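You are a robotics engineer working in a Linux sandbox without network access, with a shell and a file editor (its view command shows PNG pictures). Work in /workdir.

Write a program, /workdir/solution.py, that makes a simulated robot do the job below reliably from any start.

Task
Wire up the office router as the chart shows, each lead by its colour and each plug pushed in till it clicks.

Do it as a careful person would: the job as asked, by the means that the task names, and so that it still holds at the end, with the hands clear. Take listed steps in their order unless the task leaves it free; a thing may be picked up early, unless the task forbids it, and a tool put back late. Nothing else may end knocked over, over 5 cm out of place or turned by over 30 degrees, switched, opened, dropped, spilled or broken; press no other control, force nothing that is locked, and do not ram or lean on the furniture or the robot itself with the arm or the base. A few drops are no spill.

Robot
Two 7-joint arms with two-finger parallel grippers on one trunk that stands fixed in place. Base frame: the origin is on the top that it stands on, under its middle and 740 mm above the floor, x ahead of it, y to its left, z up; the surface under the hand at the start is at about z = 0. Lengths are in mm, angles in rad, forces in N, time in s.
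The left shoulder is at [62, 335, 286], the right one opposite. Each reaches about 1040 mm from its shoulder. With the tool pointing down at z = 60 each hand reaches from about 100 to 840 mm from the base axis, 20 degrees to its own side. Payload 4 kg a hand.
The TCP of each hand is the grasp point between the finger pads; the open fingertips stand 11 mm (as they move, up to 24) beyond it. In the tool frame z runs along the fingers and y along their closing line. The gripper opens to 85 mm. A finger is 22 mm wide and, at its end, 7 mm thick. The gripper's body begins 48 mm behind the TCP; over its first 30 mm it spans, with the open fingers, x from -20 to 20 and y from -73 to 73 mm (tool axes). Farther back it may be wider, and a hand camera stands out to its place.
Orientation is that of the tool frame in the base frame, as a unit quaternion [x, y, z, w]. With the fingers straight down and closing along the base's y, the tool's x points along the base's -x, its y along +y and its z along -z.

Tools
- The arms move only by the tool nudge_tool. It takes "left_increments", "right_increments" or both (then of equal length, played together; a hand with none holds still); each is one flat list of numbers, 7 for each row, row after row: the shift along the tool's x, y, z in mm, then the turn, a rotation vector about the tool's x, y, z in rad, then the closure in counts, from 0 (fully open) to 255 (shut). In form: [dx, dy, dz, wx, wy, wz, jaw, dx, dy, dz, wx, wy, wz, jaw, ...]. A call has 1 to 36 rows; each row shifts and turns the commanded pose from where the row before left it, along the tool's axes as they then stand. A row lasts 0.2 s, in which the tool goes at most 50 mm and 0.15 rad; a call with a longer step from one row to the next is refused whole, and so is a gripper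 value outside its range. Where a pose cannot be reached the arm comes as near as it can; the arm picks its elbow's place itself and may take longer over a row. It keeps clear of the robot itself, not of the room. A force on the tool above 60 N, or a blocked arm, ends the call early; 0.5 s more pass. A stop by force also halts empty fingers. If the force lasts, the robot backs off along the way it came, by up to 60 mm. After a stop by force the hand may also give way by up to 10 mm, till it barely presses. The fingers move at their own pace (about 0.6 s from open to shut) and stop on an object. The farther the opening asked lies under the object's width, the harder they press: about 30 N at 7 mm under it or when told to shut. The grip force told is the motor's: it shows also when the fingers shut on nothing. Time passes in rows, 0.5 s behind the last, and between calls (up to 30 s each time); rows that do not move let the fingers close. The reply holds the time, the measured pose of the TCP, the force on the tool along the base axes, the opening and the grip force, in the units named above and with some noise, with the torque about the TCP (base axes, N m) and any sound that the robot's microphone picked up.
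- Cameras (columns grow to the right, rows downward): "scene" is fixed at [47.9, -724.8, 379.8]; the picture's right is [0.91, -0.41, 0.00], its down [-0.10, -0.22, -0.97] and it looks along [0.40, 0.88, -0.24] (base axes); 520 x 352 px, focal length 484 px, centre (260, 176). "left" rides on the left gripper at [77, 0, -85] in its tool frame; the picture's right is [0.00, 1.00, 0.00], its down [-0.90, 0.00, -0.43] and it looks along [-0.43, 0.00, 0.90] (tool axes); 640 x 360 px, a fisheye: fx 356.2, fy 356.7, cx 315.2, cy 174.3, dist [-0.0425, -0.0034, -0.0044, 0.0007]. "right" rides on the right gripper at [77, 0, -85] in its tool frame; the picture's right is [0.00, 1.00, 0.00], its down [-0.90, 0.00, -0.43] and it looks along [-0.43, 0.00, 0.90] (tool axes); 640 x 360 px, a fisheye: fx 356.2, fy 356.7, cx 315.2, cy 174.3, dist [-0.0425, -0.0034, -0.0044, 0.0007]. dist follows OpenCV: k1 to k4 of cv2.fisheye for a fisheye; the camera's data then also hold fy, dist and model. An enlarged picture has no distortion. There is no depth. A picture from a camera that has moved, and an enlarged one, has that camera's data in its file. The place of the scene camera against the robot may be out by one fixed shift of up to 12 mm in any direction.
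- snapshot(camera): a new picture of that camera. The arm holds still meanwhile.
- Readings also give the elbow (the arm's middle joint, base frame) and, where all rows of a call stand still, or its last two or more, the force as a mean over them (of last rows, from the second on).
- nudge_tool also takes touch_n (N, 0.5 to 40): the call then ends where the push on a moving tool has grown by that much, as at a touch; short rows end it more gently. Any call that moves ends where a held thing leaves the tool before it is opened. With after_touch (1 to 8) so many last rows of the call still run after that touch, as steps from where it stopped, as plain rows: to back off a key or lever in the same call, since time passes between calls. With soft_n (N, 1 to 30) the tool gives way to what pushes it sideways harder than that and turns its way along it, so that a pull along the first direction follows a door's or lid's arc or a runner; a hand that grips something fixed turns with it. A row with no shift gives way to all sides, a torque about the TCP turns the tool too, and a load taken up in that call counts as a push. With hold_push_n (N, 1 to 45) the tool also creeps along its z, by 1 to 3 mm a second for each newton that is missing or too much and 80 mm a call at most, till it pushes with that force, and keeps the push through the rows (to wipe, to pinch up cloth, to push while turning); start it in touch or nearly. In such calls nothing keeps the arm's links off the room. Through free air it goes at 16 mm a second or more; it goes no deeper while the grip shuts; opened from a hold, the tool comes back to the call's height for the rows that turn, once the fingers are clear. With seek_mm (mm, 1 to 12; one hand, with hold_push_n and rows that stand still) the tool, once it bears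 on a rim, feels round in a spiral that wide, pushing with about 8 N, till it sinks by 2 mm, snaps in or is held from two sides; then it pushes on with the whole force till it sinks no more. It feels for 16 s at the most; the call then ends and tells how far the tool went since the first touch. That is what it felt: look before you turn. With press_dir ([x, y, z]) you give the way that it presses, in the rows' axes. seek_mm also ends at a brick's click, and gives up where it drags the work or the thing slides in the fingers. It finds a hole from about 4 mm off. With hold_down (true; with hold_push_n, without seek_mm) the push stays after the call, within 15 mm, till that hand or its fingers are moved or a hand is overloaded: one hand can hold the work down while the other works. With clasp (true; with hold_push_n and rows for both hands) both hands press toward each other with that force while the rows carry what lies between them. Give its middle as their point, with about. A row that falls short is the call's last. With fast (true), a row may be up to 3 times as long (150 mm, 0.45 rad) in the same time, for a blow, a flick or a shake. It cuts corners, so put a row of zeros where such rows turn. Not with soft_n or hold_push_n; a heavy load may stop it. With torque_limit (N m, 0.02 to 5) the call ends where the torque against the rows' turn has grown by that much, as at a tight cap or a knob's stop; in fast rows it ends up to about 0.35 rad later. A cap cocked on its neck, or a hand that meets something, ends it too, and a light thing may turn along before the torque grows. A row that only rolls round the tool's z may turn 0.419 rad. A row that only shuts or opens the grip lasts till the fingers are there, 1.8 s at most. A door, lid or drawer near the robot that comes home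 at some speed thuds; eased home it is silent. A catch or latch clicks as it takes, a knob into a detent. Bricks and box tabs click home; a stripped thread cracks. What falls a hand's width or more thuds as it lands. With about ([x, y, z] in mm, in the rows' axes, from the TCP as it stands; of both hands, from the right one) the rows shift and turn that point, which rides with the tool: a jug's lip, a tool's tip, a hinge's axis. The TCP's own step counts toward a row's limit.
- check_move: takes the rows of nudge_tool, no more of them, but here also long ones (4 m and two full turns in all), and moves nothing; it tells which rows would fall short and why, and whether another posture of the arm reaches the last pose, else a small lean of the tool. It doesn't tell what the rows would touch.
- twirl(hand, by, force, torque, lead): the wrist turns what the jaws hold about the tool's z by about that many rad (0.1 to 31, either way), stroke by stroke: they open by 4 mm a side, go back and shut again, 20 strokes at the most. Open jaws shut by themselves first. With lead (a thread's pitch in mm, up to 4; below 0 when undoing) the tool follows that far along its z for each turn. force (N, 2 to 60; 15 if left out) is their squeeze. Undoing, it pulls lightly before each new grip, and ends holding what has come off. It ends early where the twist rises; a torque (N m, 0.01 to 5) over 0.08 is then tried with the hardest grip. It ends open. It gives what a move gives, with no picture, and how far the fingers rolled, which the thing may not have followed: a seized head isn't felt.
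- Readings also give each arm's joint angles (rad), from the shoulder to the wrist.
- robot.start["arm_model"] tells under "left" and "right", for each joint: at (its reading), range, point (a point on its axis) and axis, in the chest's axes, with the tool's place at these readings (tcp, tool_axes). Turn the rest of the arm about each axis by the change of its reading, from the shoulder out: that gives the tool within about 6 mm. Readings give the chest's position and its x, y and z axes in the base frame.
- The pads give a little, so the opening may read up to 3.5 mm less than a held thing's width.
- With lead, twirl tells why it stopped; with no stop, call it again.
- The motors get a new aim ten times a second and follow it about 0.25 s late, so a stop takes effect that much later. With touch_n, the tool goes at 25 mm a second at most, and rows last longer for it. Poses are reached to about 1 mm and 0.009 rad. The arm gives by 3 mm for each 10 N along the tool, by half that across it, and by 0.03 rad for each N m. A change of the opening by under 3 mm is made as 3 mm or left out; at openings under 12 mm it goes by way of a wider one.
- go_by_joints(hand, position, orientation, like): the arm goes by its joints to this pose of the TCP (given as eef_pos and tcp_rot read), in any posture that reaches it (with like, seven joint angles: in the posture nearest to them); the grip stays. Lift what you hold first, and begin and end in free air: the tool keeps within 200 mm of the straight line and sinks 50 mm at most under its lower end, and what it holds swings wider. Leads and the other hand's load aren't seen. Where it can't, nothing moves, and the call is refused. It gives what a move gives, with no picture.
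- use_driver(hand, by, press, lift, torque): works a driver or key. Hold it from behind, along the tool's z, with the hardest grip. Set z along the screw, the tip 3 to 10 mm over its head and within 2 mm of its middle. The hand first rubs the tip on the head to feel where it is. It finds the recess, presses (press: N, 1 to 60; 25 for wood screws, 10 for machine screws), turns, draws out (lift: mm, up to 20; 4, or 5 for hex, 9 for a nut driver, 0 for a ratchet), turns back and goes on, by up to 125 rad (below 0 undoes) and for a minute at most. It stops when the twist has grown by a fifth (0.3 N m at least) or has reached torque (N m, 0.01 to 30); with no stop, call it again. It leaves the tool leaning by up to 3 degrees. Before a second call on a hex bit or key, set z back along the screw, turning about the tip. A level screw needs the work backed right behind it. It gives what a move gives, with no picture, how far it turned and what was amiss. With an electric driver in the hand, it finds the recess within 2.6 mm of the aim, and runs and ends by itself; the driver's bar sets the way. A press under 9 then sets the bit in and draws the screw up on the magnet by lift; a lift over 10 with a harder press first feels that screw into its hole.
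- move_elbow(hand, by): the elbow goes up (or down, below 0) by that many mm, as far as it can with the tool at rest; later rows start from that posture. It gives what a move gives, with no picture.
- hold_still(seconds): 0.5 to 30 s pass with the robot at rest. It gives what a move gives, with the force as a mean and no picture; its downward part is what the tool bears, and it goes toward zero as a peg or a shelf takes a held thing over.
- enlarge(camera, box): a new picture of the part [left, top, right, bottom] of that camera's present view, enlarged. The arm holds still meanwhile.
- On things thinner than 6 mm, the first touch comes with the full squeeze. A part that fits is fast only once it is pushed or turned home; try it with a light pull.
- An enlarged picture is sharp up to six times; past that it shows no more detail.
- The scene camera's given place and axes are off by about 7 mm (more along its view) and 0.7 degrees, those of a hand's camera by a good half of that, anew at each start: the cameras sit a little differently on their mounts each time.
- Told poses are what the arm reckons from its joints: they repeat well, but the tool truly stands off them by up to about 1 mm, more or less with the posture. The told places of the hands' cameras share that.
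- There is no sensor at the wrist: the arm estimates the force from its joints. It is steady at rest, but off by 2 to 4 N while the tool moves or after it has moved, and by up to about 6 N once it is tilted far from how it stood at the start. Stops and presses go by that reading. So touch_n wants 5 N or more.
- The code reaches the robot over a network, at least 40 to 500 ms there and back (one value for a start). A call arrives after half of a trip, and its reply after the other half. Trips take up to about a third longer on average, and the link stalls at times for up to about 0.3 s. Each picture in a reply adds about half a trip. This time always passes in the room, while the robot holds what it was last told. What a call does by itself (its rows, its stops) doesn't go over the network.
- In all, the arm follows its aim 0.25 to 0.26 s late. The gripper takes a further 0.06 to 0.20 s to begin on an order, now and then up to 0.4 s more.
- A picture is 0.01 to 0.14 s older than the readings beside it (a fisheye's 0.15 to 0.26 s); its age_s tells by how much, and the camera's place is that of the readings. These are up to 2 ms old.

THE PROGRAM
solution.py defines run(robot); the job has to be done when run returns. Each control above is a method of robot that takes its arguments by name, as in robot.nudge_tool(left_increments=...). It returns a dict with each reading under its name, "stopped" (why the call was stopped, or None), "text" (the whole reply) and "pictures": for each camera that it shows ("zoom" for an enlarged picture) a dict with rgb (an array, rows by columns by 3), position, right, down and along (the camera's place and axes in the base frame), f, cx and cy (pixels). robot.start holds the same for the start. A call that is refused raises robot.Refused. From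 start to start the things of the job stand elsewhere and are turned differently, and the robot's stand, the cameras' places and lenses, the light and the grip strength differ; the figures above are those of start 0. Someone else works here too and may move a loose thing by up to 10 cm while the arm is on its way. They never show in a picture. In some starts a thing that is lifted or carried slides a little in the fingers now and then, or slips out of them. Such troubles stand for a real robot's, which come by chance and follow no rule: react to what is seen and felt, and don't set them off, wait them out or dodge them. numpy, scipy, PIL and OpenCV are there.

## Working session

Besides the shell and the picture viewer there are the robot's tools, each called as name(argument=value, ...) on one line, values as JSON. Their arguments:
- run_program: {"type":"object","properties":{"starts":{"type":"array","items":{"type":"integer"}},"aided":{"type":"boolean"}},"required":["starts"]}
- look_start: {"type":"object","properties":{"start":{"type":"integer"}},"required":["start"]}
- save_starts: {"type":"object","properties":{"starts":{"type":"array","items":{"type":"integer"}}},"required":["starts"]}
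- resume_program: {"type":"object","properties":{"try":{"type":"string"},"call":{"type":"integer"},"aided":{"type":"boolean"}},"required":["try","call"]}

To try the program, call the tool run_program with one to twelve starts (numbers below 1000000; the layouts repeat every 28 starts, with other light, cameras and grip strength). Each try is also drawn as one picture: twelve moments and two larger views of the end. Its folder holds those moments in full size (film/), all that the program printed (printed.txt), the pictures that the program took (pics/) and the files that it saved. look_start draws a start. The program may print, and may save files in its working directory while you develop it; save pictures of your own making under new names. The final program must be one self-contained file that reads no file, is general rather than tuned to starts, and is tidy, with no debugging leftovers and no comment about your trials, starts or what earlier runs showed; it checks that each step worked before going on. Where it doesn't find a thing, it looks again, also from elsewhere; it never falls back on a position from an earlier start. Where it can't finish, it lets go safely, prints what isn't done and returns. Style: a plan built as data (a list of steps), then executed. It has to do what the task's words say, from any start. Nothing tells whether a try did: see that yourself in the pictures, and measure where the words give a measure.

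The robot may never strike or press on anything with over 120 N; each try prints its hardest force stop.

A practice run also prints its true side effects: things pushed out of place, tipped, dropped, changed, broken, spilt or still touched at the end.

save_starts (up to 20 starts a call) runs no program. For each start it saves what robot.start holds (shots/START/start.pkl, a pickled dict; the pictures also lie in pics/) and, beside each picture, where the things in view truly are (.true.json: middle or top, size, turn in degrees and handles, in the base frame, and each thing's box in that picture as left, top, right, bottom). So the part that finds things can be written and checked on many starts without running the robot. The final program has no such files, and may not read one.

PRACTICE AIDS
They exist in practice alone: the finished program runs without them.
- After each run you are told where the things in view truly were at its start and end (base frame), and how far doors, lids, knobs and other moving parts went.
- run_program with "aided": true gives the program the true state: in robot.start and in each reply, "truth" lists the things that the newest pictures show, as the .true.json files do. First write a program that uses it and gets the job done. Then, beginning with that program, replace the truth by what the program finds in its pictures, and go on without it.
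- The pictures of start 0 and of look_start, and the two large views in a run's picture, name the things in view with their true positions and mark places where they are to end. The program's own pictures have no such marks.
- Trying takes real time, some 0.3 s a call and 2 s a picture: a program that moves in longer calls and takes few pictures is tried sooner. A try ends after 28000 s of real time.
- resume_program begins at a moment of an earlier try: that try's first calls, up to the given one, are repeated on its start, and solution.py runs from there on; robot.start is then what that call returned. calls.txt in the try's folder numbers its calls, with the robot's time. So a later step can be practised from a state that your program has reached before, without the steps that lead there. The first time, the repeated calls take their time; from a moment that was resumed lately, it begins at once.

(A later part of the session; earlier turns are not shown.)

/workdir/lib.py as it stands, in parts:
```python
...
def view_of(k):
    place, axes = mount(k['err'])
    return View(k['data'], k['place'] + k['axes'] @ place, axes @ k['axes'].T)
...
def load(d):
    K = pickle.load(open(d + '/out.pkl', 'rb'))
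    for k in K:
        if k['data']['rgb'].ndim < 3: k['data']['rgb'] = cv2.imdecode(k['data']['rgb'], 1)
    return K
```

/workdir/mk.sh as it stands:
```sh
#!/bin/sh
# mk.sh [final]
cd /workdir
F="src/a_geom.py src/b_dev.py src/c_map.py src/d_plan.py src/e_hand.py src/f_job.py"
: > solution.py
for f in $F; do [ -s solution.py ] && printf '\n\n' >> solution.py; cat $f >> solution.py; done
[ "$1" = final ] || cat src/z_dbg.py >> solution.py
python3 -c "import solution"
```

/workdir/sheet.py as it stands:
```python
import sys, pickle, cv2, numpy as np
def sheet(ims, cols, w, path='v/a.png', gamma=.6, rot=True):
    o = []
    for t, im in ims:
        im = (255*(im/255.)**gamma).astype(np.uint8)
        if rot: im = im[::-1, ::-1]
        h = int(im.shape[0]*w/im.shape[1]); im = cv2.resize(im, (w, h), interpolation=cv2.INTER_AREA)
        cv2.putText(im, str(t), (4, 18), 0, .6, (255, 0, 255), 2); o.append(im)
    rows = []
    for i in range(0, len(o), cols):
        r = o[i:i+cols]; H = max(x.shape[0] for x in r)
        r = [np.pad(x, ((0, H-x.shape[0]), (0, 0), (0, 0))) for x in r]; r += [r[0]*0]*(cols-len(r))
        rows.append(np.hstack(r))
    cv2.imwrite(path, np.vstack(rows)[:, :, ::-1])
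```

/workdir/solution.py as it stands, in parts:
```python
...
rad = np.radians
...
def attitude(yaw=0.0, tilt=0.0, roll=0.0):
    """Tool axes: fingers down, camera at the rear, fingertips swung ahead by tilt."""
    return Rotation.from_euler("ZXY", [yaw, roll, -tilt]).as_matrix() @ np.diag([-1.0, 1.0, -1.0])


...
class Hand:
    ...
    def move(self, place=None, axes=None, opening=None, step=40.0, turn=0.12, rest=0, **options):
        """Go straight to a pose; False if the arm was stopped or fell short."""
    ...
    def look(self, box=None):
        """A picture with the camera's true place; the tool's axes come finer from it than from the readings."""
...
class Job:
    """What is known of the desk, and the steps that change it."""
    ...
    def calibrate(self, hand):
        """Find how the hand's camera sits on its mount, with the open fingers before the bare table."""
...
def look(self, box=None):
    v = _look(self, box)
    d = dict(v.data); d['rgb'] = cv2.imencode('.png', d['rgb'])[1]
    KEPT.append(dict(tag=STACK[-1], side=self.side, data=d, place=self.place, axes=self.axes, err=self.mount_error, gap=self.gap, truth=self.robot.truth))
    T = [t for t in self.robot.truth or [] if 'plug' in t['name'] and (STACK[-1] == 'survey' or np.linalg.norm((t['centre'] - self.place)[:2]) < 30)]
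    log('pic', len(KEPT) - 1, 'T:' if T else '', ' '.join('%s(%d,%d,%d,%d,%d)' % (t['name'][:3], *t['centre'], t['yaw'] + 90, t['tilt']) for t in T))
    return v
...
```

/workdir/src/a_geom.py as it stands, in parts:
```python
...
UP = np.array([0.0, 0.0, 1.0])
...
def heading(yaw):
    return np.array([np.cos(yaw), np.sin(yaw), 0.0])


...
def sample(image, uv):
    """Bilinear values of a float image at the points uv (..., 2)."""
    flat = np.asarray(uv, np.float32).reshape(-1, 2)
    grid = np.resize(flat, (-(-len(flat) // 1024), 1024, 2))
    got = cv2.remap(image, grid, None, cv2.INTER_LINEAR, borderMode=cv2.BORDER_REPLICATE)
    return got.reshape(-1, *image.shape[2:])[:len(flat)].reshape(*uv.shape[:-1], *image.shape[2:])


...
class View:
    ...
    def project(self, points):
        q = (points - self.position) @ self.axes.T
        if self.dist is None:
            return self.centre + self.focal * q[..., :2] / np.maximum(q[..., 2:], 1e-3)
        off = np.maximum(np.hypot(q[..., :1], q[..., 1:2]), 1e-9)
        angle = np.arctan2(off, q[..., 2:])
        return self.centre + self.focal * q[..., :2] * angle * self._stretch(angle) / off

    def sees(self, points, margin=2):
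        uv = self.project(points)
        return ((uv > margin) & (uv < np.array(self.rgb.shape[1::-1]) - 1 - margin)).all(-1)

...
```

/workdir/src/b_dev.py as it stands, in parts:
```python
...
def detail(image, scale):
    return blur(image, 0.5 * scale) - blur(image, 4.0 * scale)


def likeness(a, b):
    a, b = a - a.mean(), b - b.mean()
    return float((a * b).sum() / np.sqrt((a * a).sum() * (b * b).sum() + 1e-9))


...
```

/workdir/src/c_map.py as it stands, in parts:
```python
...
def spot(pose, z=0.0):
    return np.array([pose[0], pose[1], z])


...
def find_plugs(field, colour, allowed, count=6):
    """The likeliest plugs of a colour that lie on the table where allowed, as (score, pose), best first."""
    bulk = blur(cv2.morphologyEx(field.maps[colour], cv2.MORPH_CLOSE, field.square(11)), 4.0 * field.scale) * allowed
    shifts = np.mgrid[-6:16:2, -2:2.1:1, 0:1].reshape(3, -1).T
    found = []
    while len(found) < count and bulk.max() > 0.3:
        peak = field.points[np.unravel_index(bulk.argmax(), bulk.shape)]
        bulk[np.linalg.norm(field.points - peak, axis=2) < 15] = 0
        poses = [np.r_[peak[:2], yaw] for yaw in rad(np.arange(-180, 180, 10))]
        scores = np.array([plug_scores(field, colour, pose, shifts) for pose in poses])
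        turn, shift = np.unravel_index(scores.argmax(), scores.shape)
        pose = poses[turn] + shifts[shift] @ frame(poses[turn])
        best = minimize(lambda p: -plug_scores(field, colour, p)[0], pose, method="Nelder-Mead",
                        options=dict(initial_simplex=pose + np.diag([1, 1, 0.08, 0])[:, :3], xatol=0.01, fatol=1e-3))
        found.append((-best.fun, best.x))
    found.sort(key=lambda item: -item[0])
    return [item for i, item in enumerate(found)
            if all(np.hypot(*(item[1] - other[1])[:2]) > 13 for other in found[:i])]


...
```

```bash
cd /workdir; python3 brief.py '019_*'
```

```text
== runs/019_start87
9 carries 8 presses
== runs/019_start88
9 carries 8 presses
== runs/019_start89
9 carries 8 presses
pick_up [(yellow0 [353. 155.6 31.7]->[432.6 196.7] SEAT 0.03), (right t0 r0 o22)] #35 i(0.43,0.00) i(-0.23,0.00) t rock snap
pick_up #249 [(blue1 [ 351.3 -224.9 -16.9]->[ 432.9 -169.5] SEAT 1.65), (left t13 r0 o22)] i(2.10,0.00) i(2.43,0.00) t rock snap
== runs/019_start90
10 carries 8 presses
pick_up [(blue1 [ 306.5 -143.2 -4.7]->[ 432.9 -120.2] SEAT 0.30), (right t13 r0 o22)] #248 t !! the fingers met something on their way down
tug [(blue1 [242.7 -90. -49.7]->[171.5 -6.1] stage 0.12), (right t0 r0 o22)] #258
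== runs/019_start91
12 carries 8 presses
== runs/019_start94
11 carries 8 presses
pick_up [(red0 [330.5 -42.5 18.8]->[432. -49.1] SEAT 0.00), (right t0 r0 o22)] #35 i(1.10,0.00) i(1.10,0.00) STOP[stopped in row 6 (right hand): the held thing left the tool; the commanded pose is now the] !! the fingers do not ho
pick_up [(blue1 [ 415.7 -272.1 17.7]->[ 431.4 -170.3] SEAT 1.79), (left t13 r-20 o31)] #226 t !! the fingers met something on their way down
tug [(blue1 [ 244.2 -206.2 -47.8]->[ 170.3 -124.8] stage 1.82), (left t0 r0 o22)] #236
pick_up [(blue0 [348.2 -76.5 -6.6]->[432.2 -6.1] SEAT 1.65), (right t0 r0 o22)] #278 i(5.43,0.00) i(5.43,0.00) t rock i(-7.90,0.04) !! the blue plug slid in the fingers t
pick_up [(blue0 [390.4 -6.5 17.7]->[432.2 -6.1] SEAT 1.17), (right t0 r0 o22)] #322 i(1.10,0.00) i(0.77,0.00) t rock snap
== runs/019_start97
12 carries 8 presses
== runs/019_start98
14 carries 8 presses
pick_up [(blue0 [ 382.4 -124.3 -30.5]->[432. -4.9] SEAT 0.00), (right t0 r0 o22)] #89 i(-0.23,0.00) i(-0.23,0.00) t rock snap
pick_up [(red0 [415.2 -87. -22.2]->[431.9 -47.9] SEAT 0.00), (right t13 r0 o22)] #312 i(1.10,0.00) i(1.10,0.00) t rock snap
```

View /workdir/runs/019_start98/film.png

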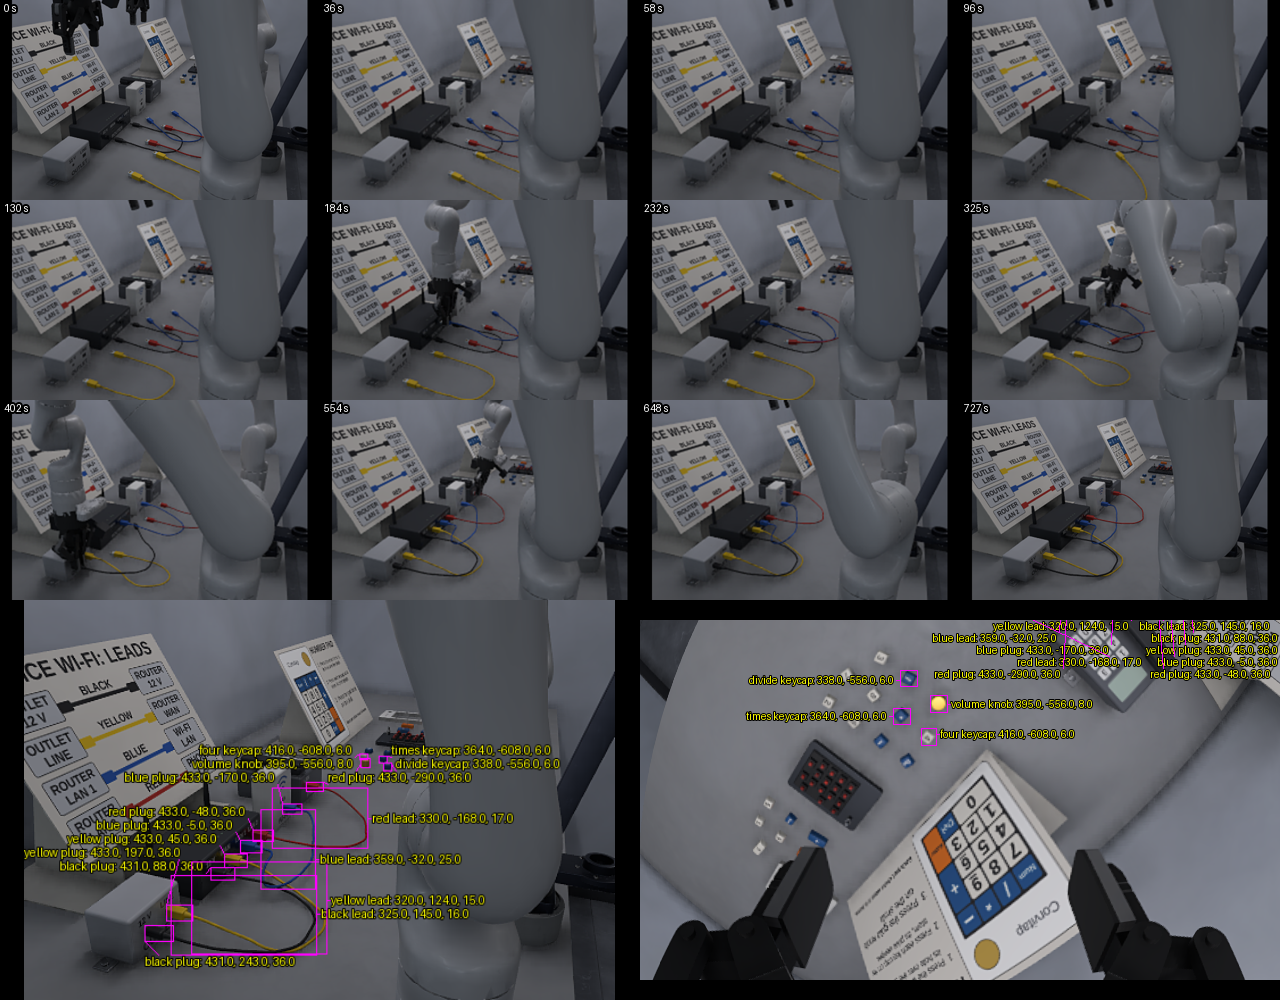

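run_program(starts=[99,100,101,105,108,110,111], aided=true)

```text
start 99: the program ran to its end; ended at 628 s after 437 calls; force stops 1, the hardest at 60 N; side effects: none; picture: runs/020_start99/film.png
truly, at the start (base frame, mm): black lead middle [221.0, 13.0, 3.0]; black plug middle [298.0, 103.0, 7.0], turned -78.0 degrees; black plug middle [359.0, 3.0, 7.0], turned -69.0 degrees; yellow lead middle [290.0, 146.0, 3.0]; yellow plug middle [419.0, 159.0, 7.0], turned -109.0 degrees; yellow plug middle [383.0, 55.0, 7.0], turned -109.0 degrees; blue lead middle [226.0, -182.0, 3.0]; blue plug middle [342.0, -125.0, 7.0], turned -89.0 degrees; blue plug middle [344.0, -235.0, 7.0], turned -89.0 degrees; red lead middle [174.0, 0.0, 4.0]; red plug middle [284.0, 65.0, 7.0], turned -88.0 degrees; red plug middle [298.0, -45.0, 7.0], turned -81.0 degrees; chart middle [661.0, 122.0, 170.0], turned -87.0 degrees
truly, at the end (base frame, mm): black lead middle [319.0, 167.0, 18.0]; black plug middle [431.0, 243.0, 36.0], turned -90.0 degrees; black plug middle [431.0, 88.0, 36.0], turned -90.0 degrees; yellow lead middle [319.0, 123.0, 17.0]; yellow plug middle [433.0, 197.0, 36.0], turned -90.0 degrees; yellow plug middle [433.0, 45.0, 36.0], turned -90.0 degrees; blue lead middle [324.0, -108.0, 18.0]; blue plug middle [433.0, -5.0, 36.0], turned -90.0 degrees; blue plug middle [433.0, -170.0, 36.0], turned -90.0 degrees; red lead middle [335.0, -152.0, 19.0]; red plug middle [433.0, -48.0, 36.0], turned -90.0 degrees; red plug middle [433.0, -290.0, 36.0], turned -90.0 degrees; volume knob middle [395.0, -556.0, 8.0], turned 0.0 degrees; divide keycap middle [338.0, -556.0, 6.0], turned -81.0 degrees; four keycap middle [416.0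, -608.0, 6.0], turned -89.0 degrees; times keycap middle [364.0, -608.0, 6.0], turned -100.0 degrees
Setback: the fingers hold a cord with the blue plug.

start 100: the program ran to its end; ended at 843 s after 504 calls; force stops 0; side effects: none; picture: runs/020_start100/film.png
truly, at the start (base frame, mm): black lead middle [287.0, 55.0, 3.0]; black plug middle [406.0, 104.0, 7.0], turned -93.0 degrees; black plug middle [399.0, -6.0, 7.0], turned -93.0 degrees; yellow lead middle [253.0, 187.0, 3.0]; yellow plug middle [331.0, 291.0, 7.0], turned -62.0 degrees; yellow plug middle [383.0, 194.0, 7.0], turned -62.0 degrees; blue lead middle [275.0, -134.0, 3.0]; blue plug middle [397.0, -90.0, 7.0], turned -95.0 degrees; blue plug middle [388.0, -199.0, 7.0], turned -95.0 degrees; red lead middle [188.0, 19.0, 4.0]; red plug middle [313.0, 53.0, 7.0], turned -101.0 degrees; red plug middle [295.0, -56.0, 7.0], turned -100.0 degrees; chart middle [664.0, 126.0, 170.0], turned -86.0 degrees
truly, at the end (base frame, mm): black lead middle [322.0, 150.0, 18.0]; black plug middle [431.0, 243.0, 36.0], turned -90.0 degrees; black plug middle [431.0, 88.0, 36.0], turned -90.0 degrees; yellow lead middle [320.0, 131.0, 19.0]; yellow plug middle [433.0, 197.0, 36.0], turned -90.0 degrees; yellow plug middle [433.0, 45.0, 36.0], turned -90.0 degrees; blue lead middle [329.0, -116.0, 17.0]; blue plug middle [433.0, -5.0, 36.0], turned -90.0 degrees; blue plug middle [433.0, -170.0, 36.0], turned -90.0 degrees; red lead middle [331.0, -159.0, 19.0]; red plug middle [433.0, -48.0, 36.0], turned -90.0 degrees; red plug middle [433.0, -290.0, 36.0], turned -90.0 degrees; volume knob middle [395.0, -556.0, 8.0], turned 0.0 degrees; divide keycap middle [338.0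, -556.0, 6.0], turned -81.0 degrees; four keycap middle [416.0, -608.0, 6.0], turned -89.0 degrees; times keycap middle [364.0, -608.0, 6.0], turned -100.0 degrees

start 101: the program ran to its end; ended at 658 s after 434 calls; force stops 0; side effects: none; picture: runs/020_start101/film.png
truly, at the start (base frame, mm): black lead middle [270.0, 83.0, 3.0]; black plug middle [396.0, 106.0, 7.0], turned -105.0 degrees; black plug middle [368.0, 0.0, 7.0], turned -104.0 degrees; yellow lead middle [242.0, 215.0, 3.0]; yellow plug middle [343.0, 297.0, 7.0], turned -76.0 degrees; yellow plug middle [370.0, 190.0, 7.0], turned -76.0 degrees; blue lead middle [282.0, -322.0, 3.0]; blue plug middle [371.0, -227.0, 7.0], turned -68.0 degrees; blue plug middle [412.0, -329.0, 7.0], turned -68.0 degrees; red lead middle [193.0, -49.0, 3.0]; red plug middle [292.0, 36.0, 7.0], turned -74.0 degrees; red plug middle [321.0, -71.0, 7.0], turned -74.0 degrees; chart middle [666.0, 110.0, 170.0], turned -90.0 degrees
truly, at the end (base frame, mm): black lead middle [321.0, 151.0, 17.0]; black plug middle [431.0, 243.0, 36.0], turned -90.0 degrees; black plug middle [431.0, 88.0, 36.0], turned -90.0 degrees; yellow lead middle [320.0, 133.0, 18.0]; yellow plug middle [433.0, 197.0, 36.0], turned -90.0 degrees; yellow plug middle [433.0, 45.0, 36.0], turned -90.0 degrees; blue lead middle [321.0, -90.0, 17.0]; blue plug middle [433.0, -5.0, 36.0], turned -90.0 degrees; blue plug middle [433.0, -170.0, 36.0], turned -90.0 degrees; red lead middle [330.0, -168.0, 20.0]; red plug middle [433.0, -48.0, 36.0], turned -90.0 degrees; red plug middle [433.0, -290.0, 36.0], turned -90.0 degrees; volume knob middle [395.0, -556.0, 8.0], turned 0.0 degrees; divide keycap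 middle [338.0, -556.0, 6.0], turned -81.0 degrees; four keycap middle [416.0, -608.0, 6.0], turned -89.0 degrees; times keycap middle [364.0, -608.0, 6.0], turned -100.0 degrees

start 105: the program ran to its end; ended at 810 s after 544 calls; force stops 0; side effects: none; picture: runs/020_start105/film.png
truly, at the start (base frame, mm): black lead middle [263.0, 60.0, 4.0]; black plug middle [377.0, 110.0, 7.0], turned -92.0 degrees; black plug middle [381.0, 1.0, 7.0], turned -93.0 degrees; yellow lead middle [158.0, 32.0, 4.0]; yellow plug middle [247.0, 135.0, 7.0], turned -59.0 degrees; yellow plug middle [284.0, 24.0, 7.0], turned -68.0 degrees; blue lead middle [269.0, -192.0, 3.0]; blue plug middle [369.0, -110.0, 7.0], turned -76.0 degrees; blue plug middle [397.0, -216.0, 7.0], turned -76.0 degrees; red lead middle [256.0, 22.0, 3.0]; red plug middle [386.0, 48.0, 7.0], turned -104.0 degrees; red plug middle [354.0, -58.0, 7.0], turned -100.0 degrees; chart middle [656.0, 113.0, 170.0], turned -90.0 degrees
truly, at the end (base frame, mm): black lead middle [323.0, 148.0, 17.0]; black plug middle [431.0, 243.0, 36.0], turned -90.0 degrees; black plug middle [431.0, 88.0, 35.0], turned -90.0 degrees; yellow lead middle [320.0, 130.0, 18.0]; yellow plug middle [433.0, 197.0, 36.0], turned -90.0 degrees; yellow plug middle [433.0, 45.0, 36.0], turned -90.0 degrees; blue lead middle [325.0, -109.0, 17.0]; blue plug middle [433.0, -5.0, 36.0], turned -90.0 degrees; blue plug middle [433.0, -170.0, 36.0], turned -90.0 degrees; red lead middle [335.0, -151.0, 21.0]; red plug middle [433.0, -48.0, 36.0], turned -90.0 degrees; red plug middle [433.0, -290.0, 36.0], turned -90.0 degrees; volume knob middle [395.0, -556.0, 8.0], turned 0.0 degrees;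 divide keycap middle [338.0, -556.0, 6.0], turned -81.0 degrees; four keycap middle [416.0, -608.0, 6.0], turned -89.0 degrees; times keycap middle [364.0, -608.0, 6.0], turned -100.0 degrees
Setback: the fingers met something on their way down.

start 108: the program ran to its end; ended at 671 s after 489 calls; force stops 0; side effects: none; picture: runs/020_start108/film.png
truly, at the start (base frame, mm): black lead middle [247.0, -2.0, 4.0]; black plug middle [376.0, 0.0, 7.0], turned -115.0 degrees; black plug middle [329.0, -99.0, 7.0], turned -115.0 degrees; yellow lead middle [184.0, 122.0, 3.0]; yellow plug middle [296.0, 187.0, 7.0], turned -85.0 degrees; yellow plug middle [305.0, 77.0, 7.0], turned -85.0 degrees; blue lead middle [254.0, -245.0, 3.0]; blue plug middle [382.0, -227.0, 7.0], turned -107.0 degrees; blue plug middle [350.0, -332.0, 7.0], turned -107.0 degrees; red lead middle [228.0, -64.0, 3.0]; red plug middle [357.0, -51.0, 7.0], turned -109.0 degrees; red plug middle [320.0, -155.0, 7.0], turned -109.0 degrees; chart middle [656.0, 27.0, 170.0], turned -87.0 degrees; volume knob middle [395.0, -556.0, 8.0], turned 0.0 degrees; divide keycap middle [338.0, -556.0, 6.0], turned -81.0 degrees
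truly, at the end (base frame, mm): black lead middle [319.0, 164.0, 18.0]; black plug middle [431.0, 243.0, 36.0], turned -90.0 degrees; black plug middle [431.0, 88.0, 36.0], turned -90.0 degrees; yellow lead middle [320.0, 126.0, 17.0]; yellow plug middle [433.0, 197.0, 36.0], turned -90.0 degrees; yellow plug middle [433.0, 45.0, 36.0], turned -90.0 degrees; blue lead middle [325.0, -110.0, 18.0]; blue plug middle [433.0, -5.0, 36.0], turned -90.0 degrees; blue plug middle [433.0, -170.0, 36.0], turned -90.0 degrees; red lead middle [334.0, -153.0, 18.0]; red plug middle [433.0, -48.0, 36.0], turned -90.0 degrees; red plug middle [433.0, -290.0, 36.0], turned -90.0 degrees; volume knob middle [395.0, -556.0, 8.0], turned 0.0 degrees; divide keycap middle [338.0, -556.0, 6.0], turned -81.0 degrees; four keycap middle [416.0, -608.0, 6.0], turned -89.0 degrees; times keycap middle [364.0, -608.0, 6.0], turned -100.0 degrees

start 110: the program ran to its end; ended at 913 s after 512 calls; force stops 0; side effects: none; picture: runs/020_start110/film.png
truly, at the start (base frame, mm): black lead middle [294.0, 133.0, 3.0]; black plug middle [417.0, 167.0, 7.0], turned -100.0 degrees; black plug middle [398.0, 58.0, 7.0], turned -100.0 degrees; yellow lead middle [298.0, 262.0, 3.0]; yellow plug middle [412.0, 324.0, 7.0], turned -87.0 degrees; yellow plug middle [419.0, 214.0, 7.0], turned -87.0 degrees; blue lead middle [240.0, -271.0, 4.0]; blue plug middle [366.0, -235.0, 7.0], turned -94.0 degrees; blue plug middle [348.0, -334.0, 7.0], turned -99.0 degrees; red lead middle [237.0, -178.0, 3.0]; red plug middle [319.0, -77.0, 7.0], turned -64.0 degrees; red plug middle [365.0, -177.0, 7.0], turned -64.0 degrees; chart middle [659.0, 118.0, 170.0],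 turned -88.0 degrees
truly, at the end (base frame, mm): black lead middle [320.0, 163.0, 17.0]; black plug middle [431.0, 243.0, 36.0], turned -90.0 degrees; black plug middle [431.0, 88.0, 36.0], turned -90.0 degrees; yellow lead middle [319.0, 119.0, 18.0]; yellow plug middle [433.0, 197.0, 36.0], turned -90.0 degrees; yellow plug middle [433.0, 45.0, 36.0], turned -90.0 degrees; blue lead middle [321.0, -90.0, 17.0]; blue plug middle [433.0, -5.0, 36.0], turned -90.0 degrees; blue plug middle [433.0, -170.0, 36.0], turned -90.0 degrees; red lead middle [330.0, -168.0, 20.0]; red plug middle [433.0, -48.0, 36.0], turned -90.0 degrees; red plug middle [433.0, -290.0, 36.0], turned -90.0 degrees; volume knob middle [395.0, -556.0, 8.0], turned 0.0 degrees; divide keycap middle [338.0, -556.0, 6.0], turned -81.0 degrees; four keycap middle [416.0, -608.0, 6.0], turned -89.0 degrees; times keycap middle [364.0, -608.0, 6.0], turned -100.0 degrees

start 111: the program ran to its end; ended at 541 s after 412 calls; force stops 0; side effects: none; picture: runs/020_start111/film.png
truly, at the start (base frame, mm): black lead middle [277.0, 138.0, 3.0]; black plug middle [399.0, 177.0, 7.0], turned -98.0 degrees; black plug middle [384.0, 68.0, 7.0], turned -98.0 degrees; yellow lead middle [157.0, 124.0, 4.0]; yellow plug middle [282.0, 158.0, 7.0], turned -100.0 degrees; yellow plug middle [263.0, 50.0, 7.0], turned -100.0 degrees; blue lead middle [227.0, -263.0, 3.0]; blue plug middle [351.0, -226.0, 7.0], turned -98.0 degrees; blue plug middle [335.0, -335.0, 7.0], turned -98.0 degrees; red lead middle [260.0, -106.0, 3.0]; red plug middle [380.0, -57.0, 7.0], turned -93.0 degrees; red plug middle [375.0, -167.0, 7.0], turned -93.0 degrees; chart middle [651.0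, -22.0, 170.0], turned -90.0 degrees
truly, at the end (base frame, mm): black lead middle [319.0, 167.0, 17.0]; black plug middle [431.0, 243.0, 36.0], turned -90.0 degrees; black plug middle [431.0, 88.0, 35.0], turned -90.0 degrees; yellow lead middle [319.0, 122.0, 18.0]; yellow plug middle [433.0, 197.0, 36.0], turned -90.0 degrees; yellow plug middle [433.0, 45.0, 36.0], turned -90.0 degrees; blue lead middle [325.0, -110.0, 18.0]; blue plug middle [433.0, -5.0, 36.0], turned -90.0 degrees; blue plug middle [433.0, -170.0, 36.0], turned -90.0 degrees; red lead middle [334.0, -154.0, 18.0]; red plug middle [433.0, -48.0, 36.0], turned -90.0 degrees; red plug middle [433.0, -290.0, 36.0], turned -90.0 degrees; volume knob middle [395.0, -556.0, 8.0], turned 0.0 degrees; divide keycap middle [338.0, -556.0, 6.0], turned -81.0 degrees; four keycap middle [416.0, -608.0, 6.0], turned -89.0 degrees; times keycap middle [364.0, -608.0, 6.0], turned -100.0 degrees
```

```bash
cd /workdir; cp -r src old/src_020; python3 brief.py '020_*'; grep -n -B12 -A10 "60 N\|above" runs/020_start99/log.txt | cut -c1-230 | head -70
```

```text
== runs/020_start100
12 carries 8 presses
pick_up [(red0 [337.5 118.1 29.5]->[432.5 -48.9] SEAT 1.66), (right t0 r0 o22)] #213 i(0.10,0.00) i(0.43,0.00) t rock snap
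pick_up [(yellow1 [382.4 165.4 13.6]->[432.7 44.1] SEAT 0.00), (right t0 r0 o22)] #269 i(0.43,0.00) i(-0.23,0.00) t i(-0.23,0.01) t rock i(-0.90,0.01) t i(-0.90,0.01) t i(-0.90,0.01) t rock snap
== runs/020_start101
12 carries 8 presses
== runs/020_start105
17 carries 8 presses
pick_up [(red0 [409. 71.4 32.6]->[432.8 -47.5] SEAT 1.65), (left t13 r0 o22)] #289 t !! the fingers met something on their way down
tug [(red0 [257.2 -34.9 65.4]->[ 225.9 -103.1] stage 1.65), (left t0 r0 o22)] #299
pick_up [(yellow1 [334.1 -64.4 -71.2]->[432.4 45.5] SEAT 2.00), (right t0 r0 o22)] #368 i(0.43,0.00) i(0.43,0.00) t rock snap
== runs/020_start108
13 carries 10 presses
== runs/020_start110
17 carries 8 presses
== runs/020_start111
11 carries 8 presses
== runs/020_start99
11 carries 8 presses
pick_up #257 [(blue1 [ 346.3 -234.1 -21.3]->[ 432.6 -169.5] SEAT 1.65), (left t13 r0 o22)] STOP[stopped in row 1 (left hand): the force on the tool passed its limit at 60 N (the readings] i(0.43,0.25) !! the fingers hold a cord wi
tug [(blue1 [ 267.8 -191.5 -37.1]->[ 180.1 -125.1] stage 1.65), (left t0 r0 o22)] #275
422-=survey [bla in in, yel in in, blu in [ 346.3 -234.1  -21.3], red in in]
423->plan_moves 
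424-=plan_moves [Move(blue1 [ 346.3 -234.1  -21.3]->[ 432.6 -169.5] SEAT 1.65)]
425->pick_up [Move(blue1 [ 346.3 -234.1  -21.3]->[ 432.6 -169.5] SEAT 1.65)]
426-  >choose_grasp 
427-    #257 385s r [ 400.  -519.9  439.4] F [-0.2  0.5 -2. ] g 85.3    J [-0.5  0.2  0.1  1.2 -0.   1.7  2.8]
428-    #258 389s l [357.1   0.3 410.3] F [0.2 0.4 1.2] g 85.3    J [ 0.4  0.6 -0.7  0.9  0.1  2.   2.1]
429-  =choose_grasp [Move(blue1 [ 346.3 -234.1  -21.3]->[ 432.6 -169.5] SEAT 1.65), Grasp(left t13 r0 o22)]
430-  #260 392s l [ 338.1 -230.6  150.8] F [-1.8 -0.1  0.3] g 21.6    J [ 0.9  0.8 -0.5  1.2  0.6  1.1  1.9]
431-  pic 57 T: blu(346,-235,7,-21,90)
432-  #262 394s l [ 337.7 -231.5   75.8] F [-1.  -1.4 -0.3] g 21.6    J [ 1.   0.9 -0.5  1.3  0.7  0.9  1.9]
433-  #263 396s l [ 338.6 -232.1   31. ] F [ 0.8 -0.8  2.9] g 22.0    J [ 1.   1.  -0.4  1.3  0.7  0.8  1.8]
434:  #264 398s l [ 337.4 -232.2   33.3] F [1.1 0.6 1.2] g 14.4  stopped in row 1 (left hand): the force on the tool passed its limit at 60 N (the readings are from after the   J [ 1.   1.  -0.4  1.3  0.7  0.8  1.8]
435-  >inspect [Grasp(left t13 r0 o22), blue, 3.29]
436-    pic 58 T: blu(348,-236,7,-19,90)
437-    >plug_in_fingers 
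438-    =plug_in_fingers [0.43, 0.25]
439-    !! the fingers hold a cord with the blue plug
440-  !! the fingers hold a cord with the blue plug
441->let_go [left]
442-  #266 400s l [ 337.  -232.8   33.2] F [ 0.2 -0.2  0.5] g 14.4  stopped in row 1 (left hand): the force on the tool changed by as much as was asked; the commanded pose now li  J [ 1.   1.  -0.4  1.3  0.7  0.8  1.8]
443-  #267 401s l [ 337.1 -232.8   33.1] F [ 0.7 -0.3 -0.5] g 22.4    J [ 1.   1.  -0.4  1.3  0.7  0.8  1.8]
444-  #268 402s l [ 337.6 -232.3   68.8] F [-0.2 -0.3  0.3] g 22.4    J [ 1.   0.9 -0.5  1.3  0.7  0.9  1.9]
```

```bash
cd /workdir; cat lib.py | head -40; cat show.py | head -30; ./mk.sh; cat >> solution.py <<'E'

def _run(robot):
    job = Job(robot)
    left, right = job.hands
    job.calibrate(left)
    for place, tilt in ((340, 70, 330), 30), ((340, -60, 330), 30), ((300, 170, 380), 27):
        left.move(place, attitude(0, rad(tilt)), rest=2)
        left.look()
        left.look([100, 0, 540, 280])
E
```

```text
import pickle, glob, time, sys
import numpy as np
exec(''.join(open(f).read() for f in ['src/a_geom.py','src/b_dev.py','src/c_map.py','src/d_plan.py']))
np.set_printoptions(precision=1, suppress=True, linewidth=220)
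def view_of(k):
    place, axes = mount(k['err'])
    return View(k['data'], k['place'] + k['axes'] @ place, axes @ k['axes'].T)
def truths(*ks):
    return list({tuple(t['centre']): (t['name'].split()[0], np.r_[t['centre'][:2], rad(t['yaw'] + 90)], t['centre'][2]) for k in ks for t in k['truth'] if 'plug' in t['name']}.values())
def paint(F):
    m = F.maps
    im = np.dstack([m['red'] + m['yellow'] + .6 * m['black'], m['yellow'] + .3 * m['blue'] + .6 * m['black'], m['blue'] + .6 * m['black']])
    return (np.clip(im, 0, 1) * 255).astype(np.uint8).transpose(1, 0, 2).copy()
COLOURS = tuple(PLUGS)
def load(d):
    K = pickle.load(open(d + '/out.pkl', 'rb'))
    for k in K:
        if k['data']['rgb'].ndim < 3: k['data']['rgb'] = cv2.imdecode(k['data']['rgb'], 1)
    return K
# show.py run  [s = surveys | list of picture numbers]
from lib import *
from sheet import sheet
d = 'runs/' + sys.argv[1]; K = load(d)
def top(i):
    views = [view_of(K[i]), view_of(K[i + 1])]
    X, Y = np.meshgrid(np.arange(470, 130, -1.), np.arange(400, -400, -1.), indexing='ij')
    P = np.dstack([X, Y, np.full(X.shape, 10.)]); im = np.zeros(P.shape, np.float32)
    for v in views:
        s = v.sees(P); im[s] = sample(v.rgb, v.project(P))[s]
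    return im
if sys.argv[2] == 's':
    idx = [i for i, k in enumerate(K) if k['tag'] == 'survey'][::2]
    a, b = (int(x) for x in sys.argv[3:5]) if len(sys.argv) > 3 else (0, 15)
    sheet([(i, top(i)) for i in idx[a:b]], 3, 520, rot=False)
else:
    ids = [int(x) for x in sys.argv[2:]]
    sheet([((i, K[i]['tag']), K[i]['data']['rgb']) for i in ids], min(5, len(ids)), 300 if len(ids) > 3 else 450)
```

run_program(starts=[106,85,111,98], aided=true)

```text
start 106: the program ran to its end; ended at 18 s after 13 calls; force stops 0; side effects: none; picture: runs/021_start106/film.png
truly, at the start (base frame, mm): black lead middle [282.0, -14.0, 3.0]; black plug middle [402.0, 33.0, 7.0], turned -94.0 degrees; black plug middle [394.0, -76.0, 7.0], turned -94.0 degrees; yellow lead middle [260.0, 206.0, 3.0]; yellow plug middle [353.0, 296.0, 7.0], turned -71.0 degrees; yellow plug middle [389.0, 192.0, 7.0], turned -71.0 degrees; blue lead middle [205.0, -232.0, 4.0]; blue plug middle [328.0, -192.0, 7.0], turned -97.0 degrees; blue plug middle [315.0, -301.0, 7.0], turned -97.0 degrees; red lead middle [285.0, -176.0, 3.0]; red plug middle [400.0, -117.0, 7.0], turned -88.0 degrees; red plug middle [404.0, -227.0, 7.0], turned -88.0 degrees; chart middle [663.0, -29.0, 170.0], turned -85.0 degrees
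truly, at the end (base frame, mm): black lead middle [282.0, -14.0, 3.0]; black plug middle [402.0, 33.0, 7.0], turned -94.0 degrees; black plug middle [394.0, -76.0, 7.0], turned -94.0 degrees; yellow lead middle [260.0, 206.0, 3.0]; yellow plug middle [353.0, 296.0, 7.0], turned -71.0 degrees; yellow plug middle [389.0, 192.0, 7.0], turned -71.0 degrees; blue lead middle [205.0, -232.0, 4.0]; blue plug middle [328.0, -192.0, 7.0], turned -97.0 degrees; blue plug middle [315.0, -301.0, 7.0], turned -97.0 degrees; red lead middle [285.0, -176.0, 3.0]; red plug middle [400.0, -117.0, 7.0], turned -88.0 degrees; red plug middle [404.0, -227.0, 7.0], turned -88.0 degrees; volume knob middle [395.0, -556.0, 8.0], turned 0.0 degrees; divide keycap middle [338.0, -556.0, 6.0], turned -81.0 degrees; four keycap middle [416.0, -608.0, 6.0], turned -89.0 degrees; times keycap middle [364.0, -608.0, 6.0], turned -100.0 degrees

start 85: the program ran to its end; ended at 17 s after 13 calls; force stops 0; side effects: none; picture: runs/021_start85/film.png
truly, at the start (base frame, mm): black lead middle [259.0, 7.0, 3.0]; black plug middle [329.0, 114.0, 7.0], turned -59.0 degrees; black plug middle [386.0, 19.0, 7.0], turned -59.0 degrees; yellow lead middle [286.0, 271.0, 3.0]; yellow plug middle [414.0, 294.0, 7.0], turned -105.0 degrees; yellow plug middle [386.0, 188.0, 7.0], turned -105.0 degrees; blue lead middle [158.0, -173.0, 3.0]; blue plug middle [284.0, -142.0, 7.0], turned -102.0 degrees; blue plug middle [262.0, -250.0, 7.0], turned -102.0 degrees; red lead middle [277.0, -90.0, 5.0]; red plug middle [398.0, -40.0, 7.0], turned -96.0 degrees; red plug middle [386.0, -150.0, 7.0], turned -96.0 degrees; chart middle [670.0, 155.0, 170.0], turned -91.0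 degrees
truly, at the end (base frame, mm): black lead middle [259.0, 7.0, 3.0]; black plug middle [329.0, 114.0, 7.0], turned -59.0 degrees; black plug middle [386.0, 19.0, 7.0], turned -59.0 degrees; yellow lead middle [286.0, 271.0, 3.0]; yellow plug middle [414.0, 294.0, 7.0], turned -105.0 degrees; yellow plug middle [386.0, 188.0, 7.0], turned -105.0 degrees; blue lead middle [158.0, -173.0, 3.0]; blue plug middle [284.0, -142.0, 7.0], turned -102.0 degrees; blue plug middle [262.0, -250.0, 7.0], turned -102.0 degrees; red lead middle [277.0, -90.0, 5.0]; red plug middle [398.0, -40.0, 7.0], turned -96.0 degrees; red plug middle [386.0, -150.0, 7.0], turned -96.0 degrees; volume knob middle [395.0, -556.0, 8.0], turned 0.0 degrees; divide keycap middle [338.0, -556.0, 6.0], turned -81.0 degrees; four keycap middle [416.0, -608.0, 6.0], turned -89.0 degrees; chart middle [670.0, 155.0, 170.0], turned -91.0 degrees

start 111: the program ran to its end; ended at 15 s after 13 calls; force stops 0; side effects: none; picture: runs/021_start111/film.png
truly, at the start (base frame, mm): black lead middle [277.0, 138.0, 3.0]; black plug middle [399.0, 177.0, 7.0], turned -98.0 degrees; black plug middle [384.0, 68.0, 7.0], turned -98.0 degrees; yellow lead middle [157.0, 124.0, 4.0]; yellow plug middle [282.0, 158.0, 7.0], turned -100.0 degrees; yellow plug middle [263.0, 50.0, 7.0], turned -100.0 degrees; blue lead middle [227.0, -263.0, 3.0]; blue plug middle [351.0, -226.0, 7.0], turned -98.0 degrees; blue plug middle [335.0, -335.0, 7.0], turned -98.0 degrees; red lead middle [260.0, -106.0, 3.0]; red plug middle [380.0, -57.0, 7.0], turned -93.0 degrees; red plug middle [375.0, -167.0, 7.0], turned -93.0 degrees; chart middle [651.0, -22.0, 170.0], turned -90.0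 degrees
truly, at the end (base frame, mm): black lead middle [277.0, 138.0, 3.0]; black plug middle [399.0, 177.0, 7.0], turned -98.0 degrees; black plug middle [384.0, 68.0, 7.0], turned -98.0 degrees; yellow lead middle [157.0, 124.0, 4.0]; yellow plug middle [282.0, 158.0, 7.0], turned -100.0 degrees; yellow plug middle [263.0, 50.0, 7.0], turned -100.0 degrees; blue lead middle [227.0, -263.0, 3.0]; blue plug middle [351.0, -226.0, 7.0], turned -98.0 degrees; blue plug middle [335.0, -335.0, 7.0], turned -98.0 degrees; red lead middle [260.0, -106.0, 3.0]; red plug middle [380.0, -57.0, 7.0], turned -93.0 degrees; red plug middle [375.0, -167.0, 7.0], turned -93.0 degrees; volume knob middle [395.0, -556.0, 8.0], turned 0.0 degrees; divide keycap middle [338.0, -556.0, 6.0], turned -81.0 degrees; four keycap middle [416.0, -608.0, 6.0], turned -89.0 degrees; times keycap middle [364.0, -608.0, 6.0], turned -100.0 degrees

start 98: the program ran to its end; ended at 18 s after 13 calls; force stops 0; side effects: none; picture: runs/021_start98/film.png
truly, at the start (base frame, mm): black lead middle [301.0, 5.0, 3.0]; black plug middle [419.0, 54.0, 7.0], turned -93.0 degrees; black plug middle [414.0, -56.0, 7.0], turned -93.0 degrees; yellow lead middle [166.0, 165.0, 3.0]; yellow plug middle [293.0, 192.0, 7.0], turned -103.0 degrees; yellow plug middle [268.0, 84.0, 7.0], turned -103.0 degrees; blue lead middle [256.0, -77.0, 5.0]; blue plug middle [382.0, -104.0, 7.0], turned -127.0 degrees; blue plug middle [316.0, -193.0, 7.0], turned -126.0 degrees; red lead middle [193.0, -9.0, 5.0]; red plug middle [316.0, 31.0, 7.0], turned -97.0 degrees; red plug middle [303.0, -78.0, 7.0], turned -98.0 degrees; chart middle [673.0, 3.0, 170.0], turned -88.0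 degrees
truly, at the end (base frame, mm): black lead middle [301.0, 5.0, 3.0]; black plug middle [419.0, 54.0, 7.0], turned -93.0 degrees; black plug middle [414.0, -56.0, 7.0], turned -93.0 degrees; yellow lead middle [166.0, 165.0, 3.0]; yellow plug middle [293.0, 192.0, 7.0], turned -103.0 degrees; yellow plug middle [268.0, 84.0, 7.0], turned -103.0 degrees; blue lead middle [256.0, -77.0, 5.0]; blue plug middle [382.0, -104.0, 7.0], turned -127.0 degrees; blue plug middle [316.0, -193.0, 7.0], turned -126.0 degrees; red lead middle [193.0, -9.0, 5.0]; red plug middle [316.0, 31.0, 7.0], turned -97.0 degrees; red plug middle [303.0, -78.0, 7.0], turned -98.0 degrees; volume knob middle [395.0, -556.0, 8.0], turned 0.0 degrees; divide keycap middle [338.0, -556.0, 6.0], turned -81.0 degrees; four keycap middle [416.0, -608.0, 6.0], turned -89.0 degrees; times keycap middle [364.0, -608.0, 6.0], turned -100.0 degrees
```

```bash
cd /workdir; ./mk.sh; cat sheet.py; cat > t19.py <<'E'
from lib import *
from sheet import sheet
items = []
for d in sorted(glob.glob('runs/021_*')):
    K = load(d)
    print(d, [k['data']['rgb'].shape for k in K], [t for t in K[-1]['truth'] if t['name'] == 'chart'])
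    items += [((d[-3:], i), K[i]['data']['rgb']) for i in (-6, -4, -2)]
sheet(items, 3, 480, rot=False)
E
python3 t19.py
```

```text
import sys, pickle, cv2, numpy as np
def sheet(ims, cols, w, path='v/a.png', gamma=.6, rot=True):
    o = []
    for t, im in ims:
        im = (255*(im/255.)**gamma).astype(np.uint8)
        if rot: im = im[::-1, ::-1]
        h = int(im.shape[0]*w/im.shape[1]); im = cv2.resize(im, (w, h), interpolation=cv2.INTER_AREA)
        cv2.putText(im, str(t), (4, 18), 0, .6, (255, 0, 255), 2); o.append(im)
    rows = []
    for i in range(0, len(o), cols):
        r = o[i:i+cols]; H = max(x.shape[0] for x in r)
        r = [np.pad(x, ((0, H-x.shape[0]), (0, 0), (0, 0))) for x in r]; r += [r[0]*0]*(cols-len(r))
        rows.append(np.hstack(r))
    cv2.imwrite(path, np.vstack(rows)[:, :, ::-1])
runs/021_start106 [(640, 640, 3), (360, 640, 3), (640, 640, 3), (360, 640, 3), (640, 640, 3), (360, 640, 3), (640, 640, 3)] []
runs/021_start111 [(640, 640, 3), (360, 640, 3), (640, 640, 3), (360, 640, 3), (640, 640, 3), (360, 640, 3), (640, 640, 3)] []
runs/021_start85 [(640, 640, 3), (360, 640, 3), (640, 640, 3), (360, 640, 3), (640, 640, 3), (360, 640, 3), (640, 640, 3)] [{'name': 'chart', 'centre': [670.0, 155.0, 170.0], 'size': [420.0, 193.0, 340.0], 'yaw': -91.0, 'tilt': 0, 'foot_top_z': [0.0, 340.0]}]
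runs/021_start98 [(640, 640, 3), (360, 640, 3), (640, 640, 3), (360, 640, 3), (640, 640, 3), (360, 640, 3), (640, 640, 3)] []
```

View /workdir/v/a.png

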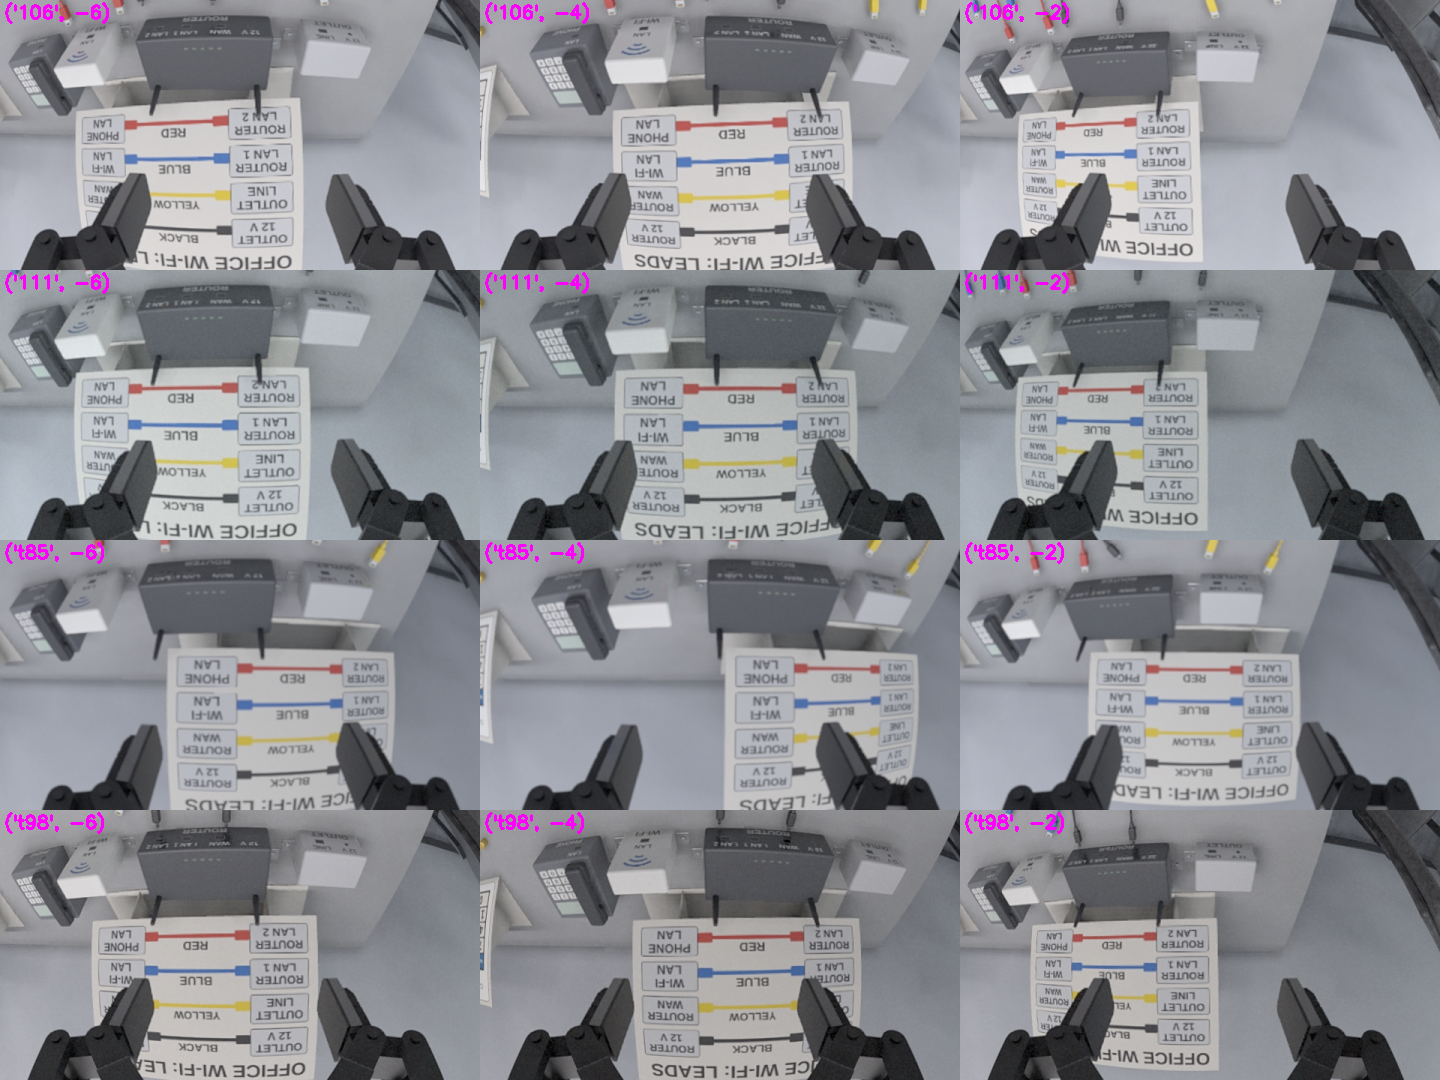

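```bash
cd /workdir; cat > t19.py <<'E'
from lib import *
from sheet import sheet
T = {'106': (663, -29, 5), 't85': (670, 155, -1), '111': (651, -22, 0), 't98': (673, 3, 2)}
def rect(v, pose, off, lean, s=1.):
    up, left = np.mgrid[200:-200:-1/s, 230:-230:-1/s]
    P = spot(pose, 200) + off * heading(pose[2]) + left[..., None] * heading(pose[2] + np.pi/2) + up[..., None] * (np.cos(lean) * UP + np.sin(lean) * heading(pose[2]))
    im = sample(v.rgb, v.project(P)); im[~v.sees(P)] = 128
    return im
V = []
for d in sorted(glob.glob('runs/021_*')):
    K = load(d); t = T[d[-3:]]
    V += [(view_of(K[i]), np.array([t[0], t[1], rad(t[2])])) for i in (-6, -4, -2)]
def cost(p):
    ims = [rect(v, pose, p[0], rad(p[1]), .5).mean(2)[40:170, 15:-15] for v, pose in V]
    ims = [np.clip(detail(im, 1.5), -15, 15) for im in ims]
    return -np.mean([likeness(a, b) for a in ims for b in ims])
best = min((cost((o, l)), o, l) for o in range(-30, 60, 10) for l in range(10, 45, 5))
f = minimize(cost, best[1:], method='Nelder-Mead', options=dict(xatol=.2, fatol=1e-4)); print(best, f.x, f.fun)
ims = np.array([rect(v, pose, f.x[0], rad(f.x[1]), 2) for v, pose in V])
m = np.percentile(ims, 60, axis=0)
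for y in range(0, 800, 40): cv2.putText(m, str(200 - y // 2), (0, y + 4), 0, .4, (255, 0, 255), 1); m[y, 30:45] = 255, 0, 255
for x in range(20, 920, 40): cv2.putText(m, str(230 - x // 2), (x - 10, 795), 0, .4, (255, 0, 255), 1); m[770:782, x] = 255, 0, 255
cv2.imwrite('v/a.png', m[..., ::-1].astype(np.uint8))
E
python3 t19.py
```

```text
(np.float64(-0.6506890344123045), -30, 30) [-30.6  30.3] -0.6511947926547792
```

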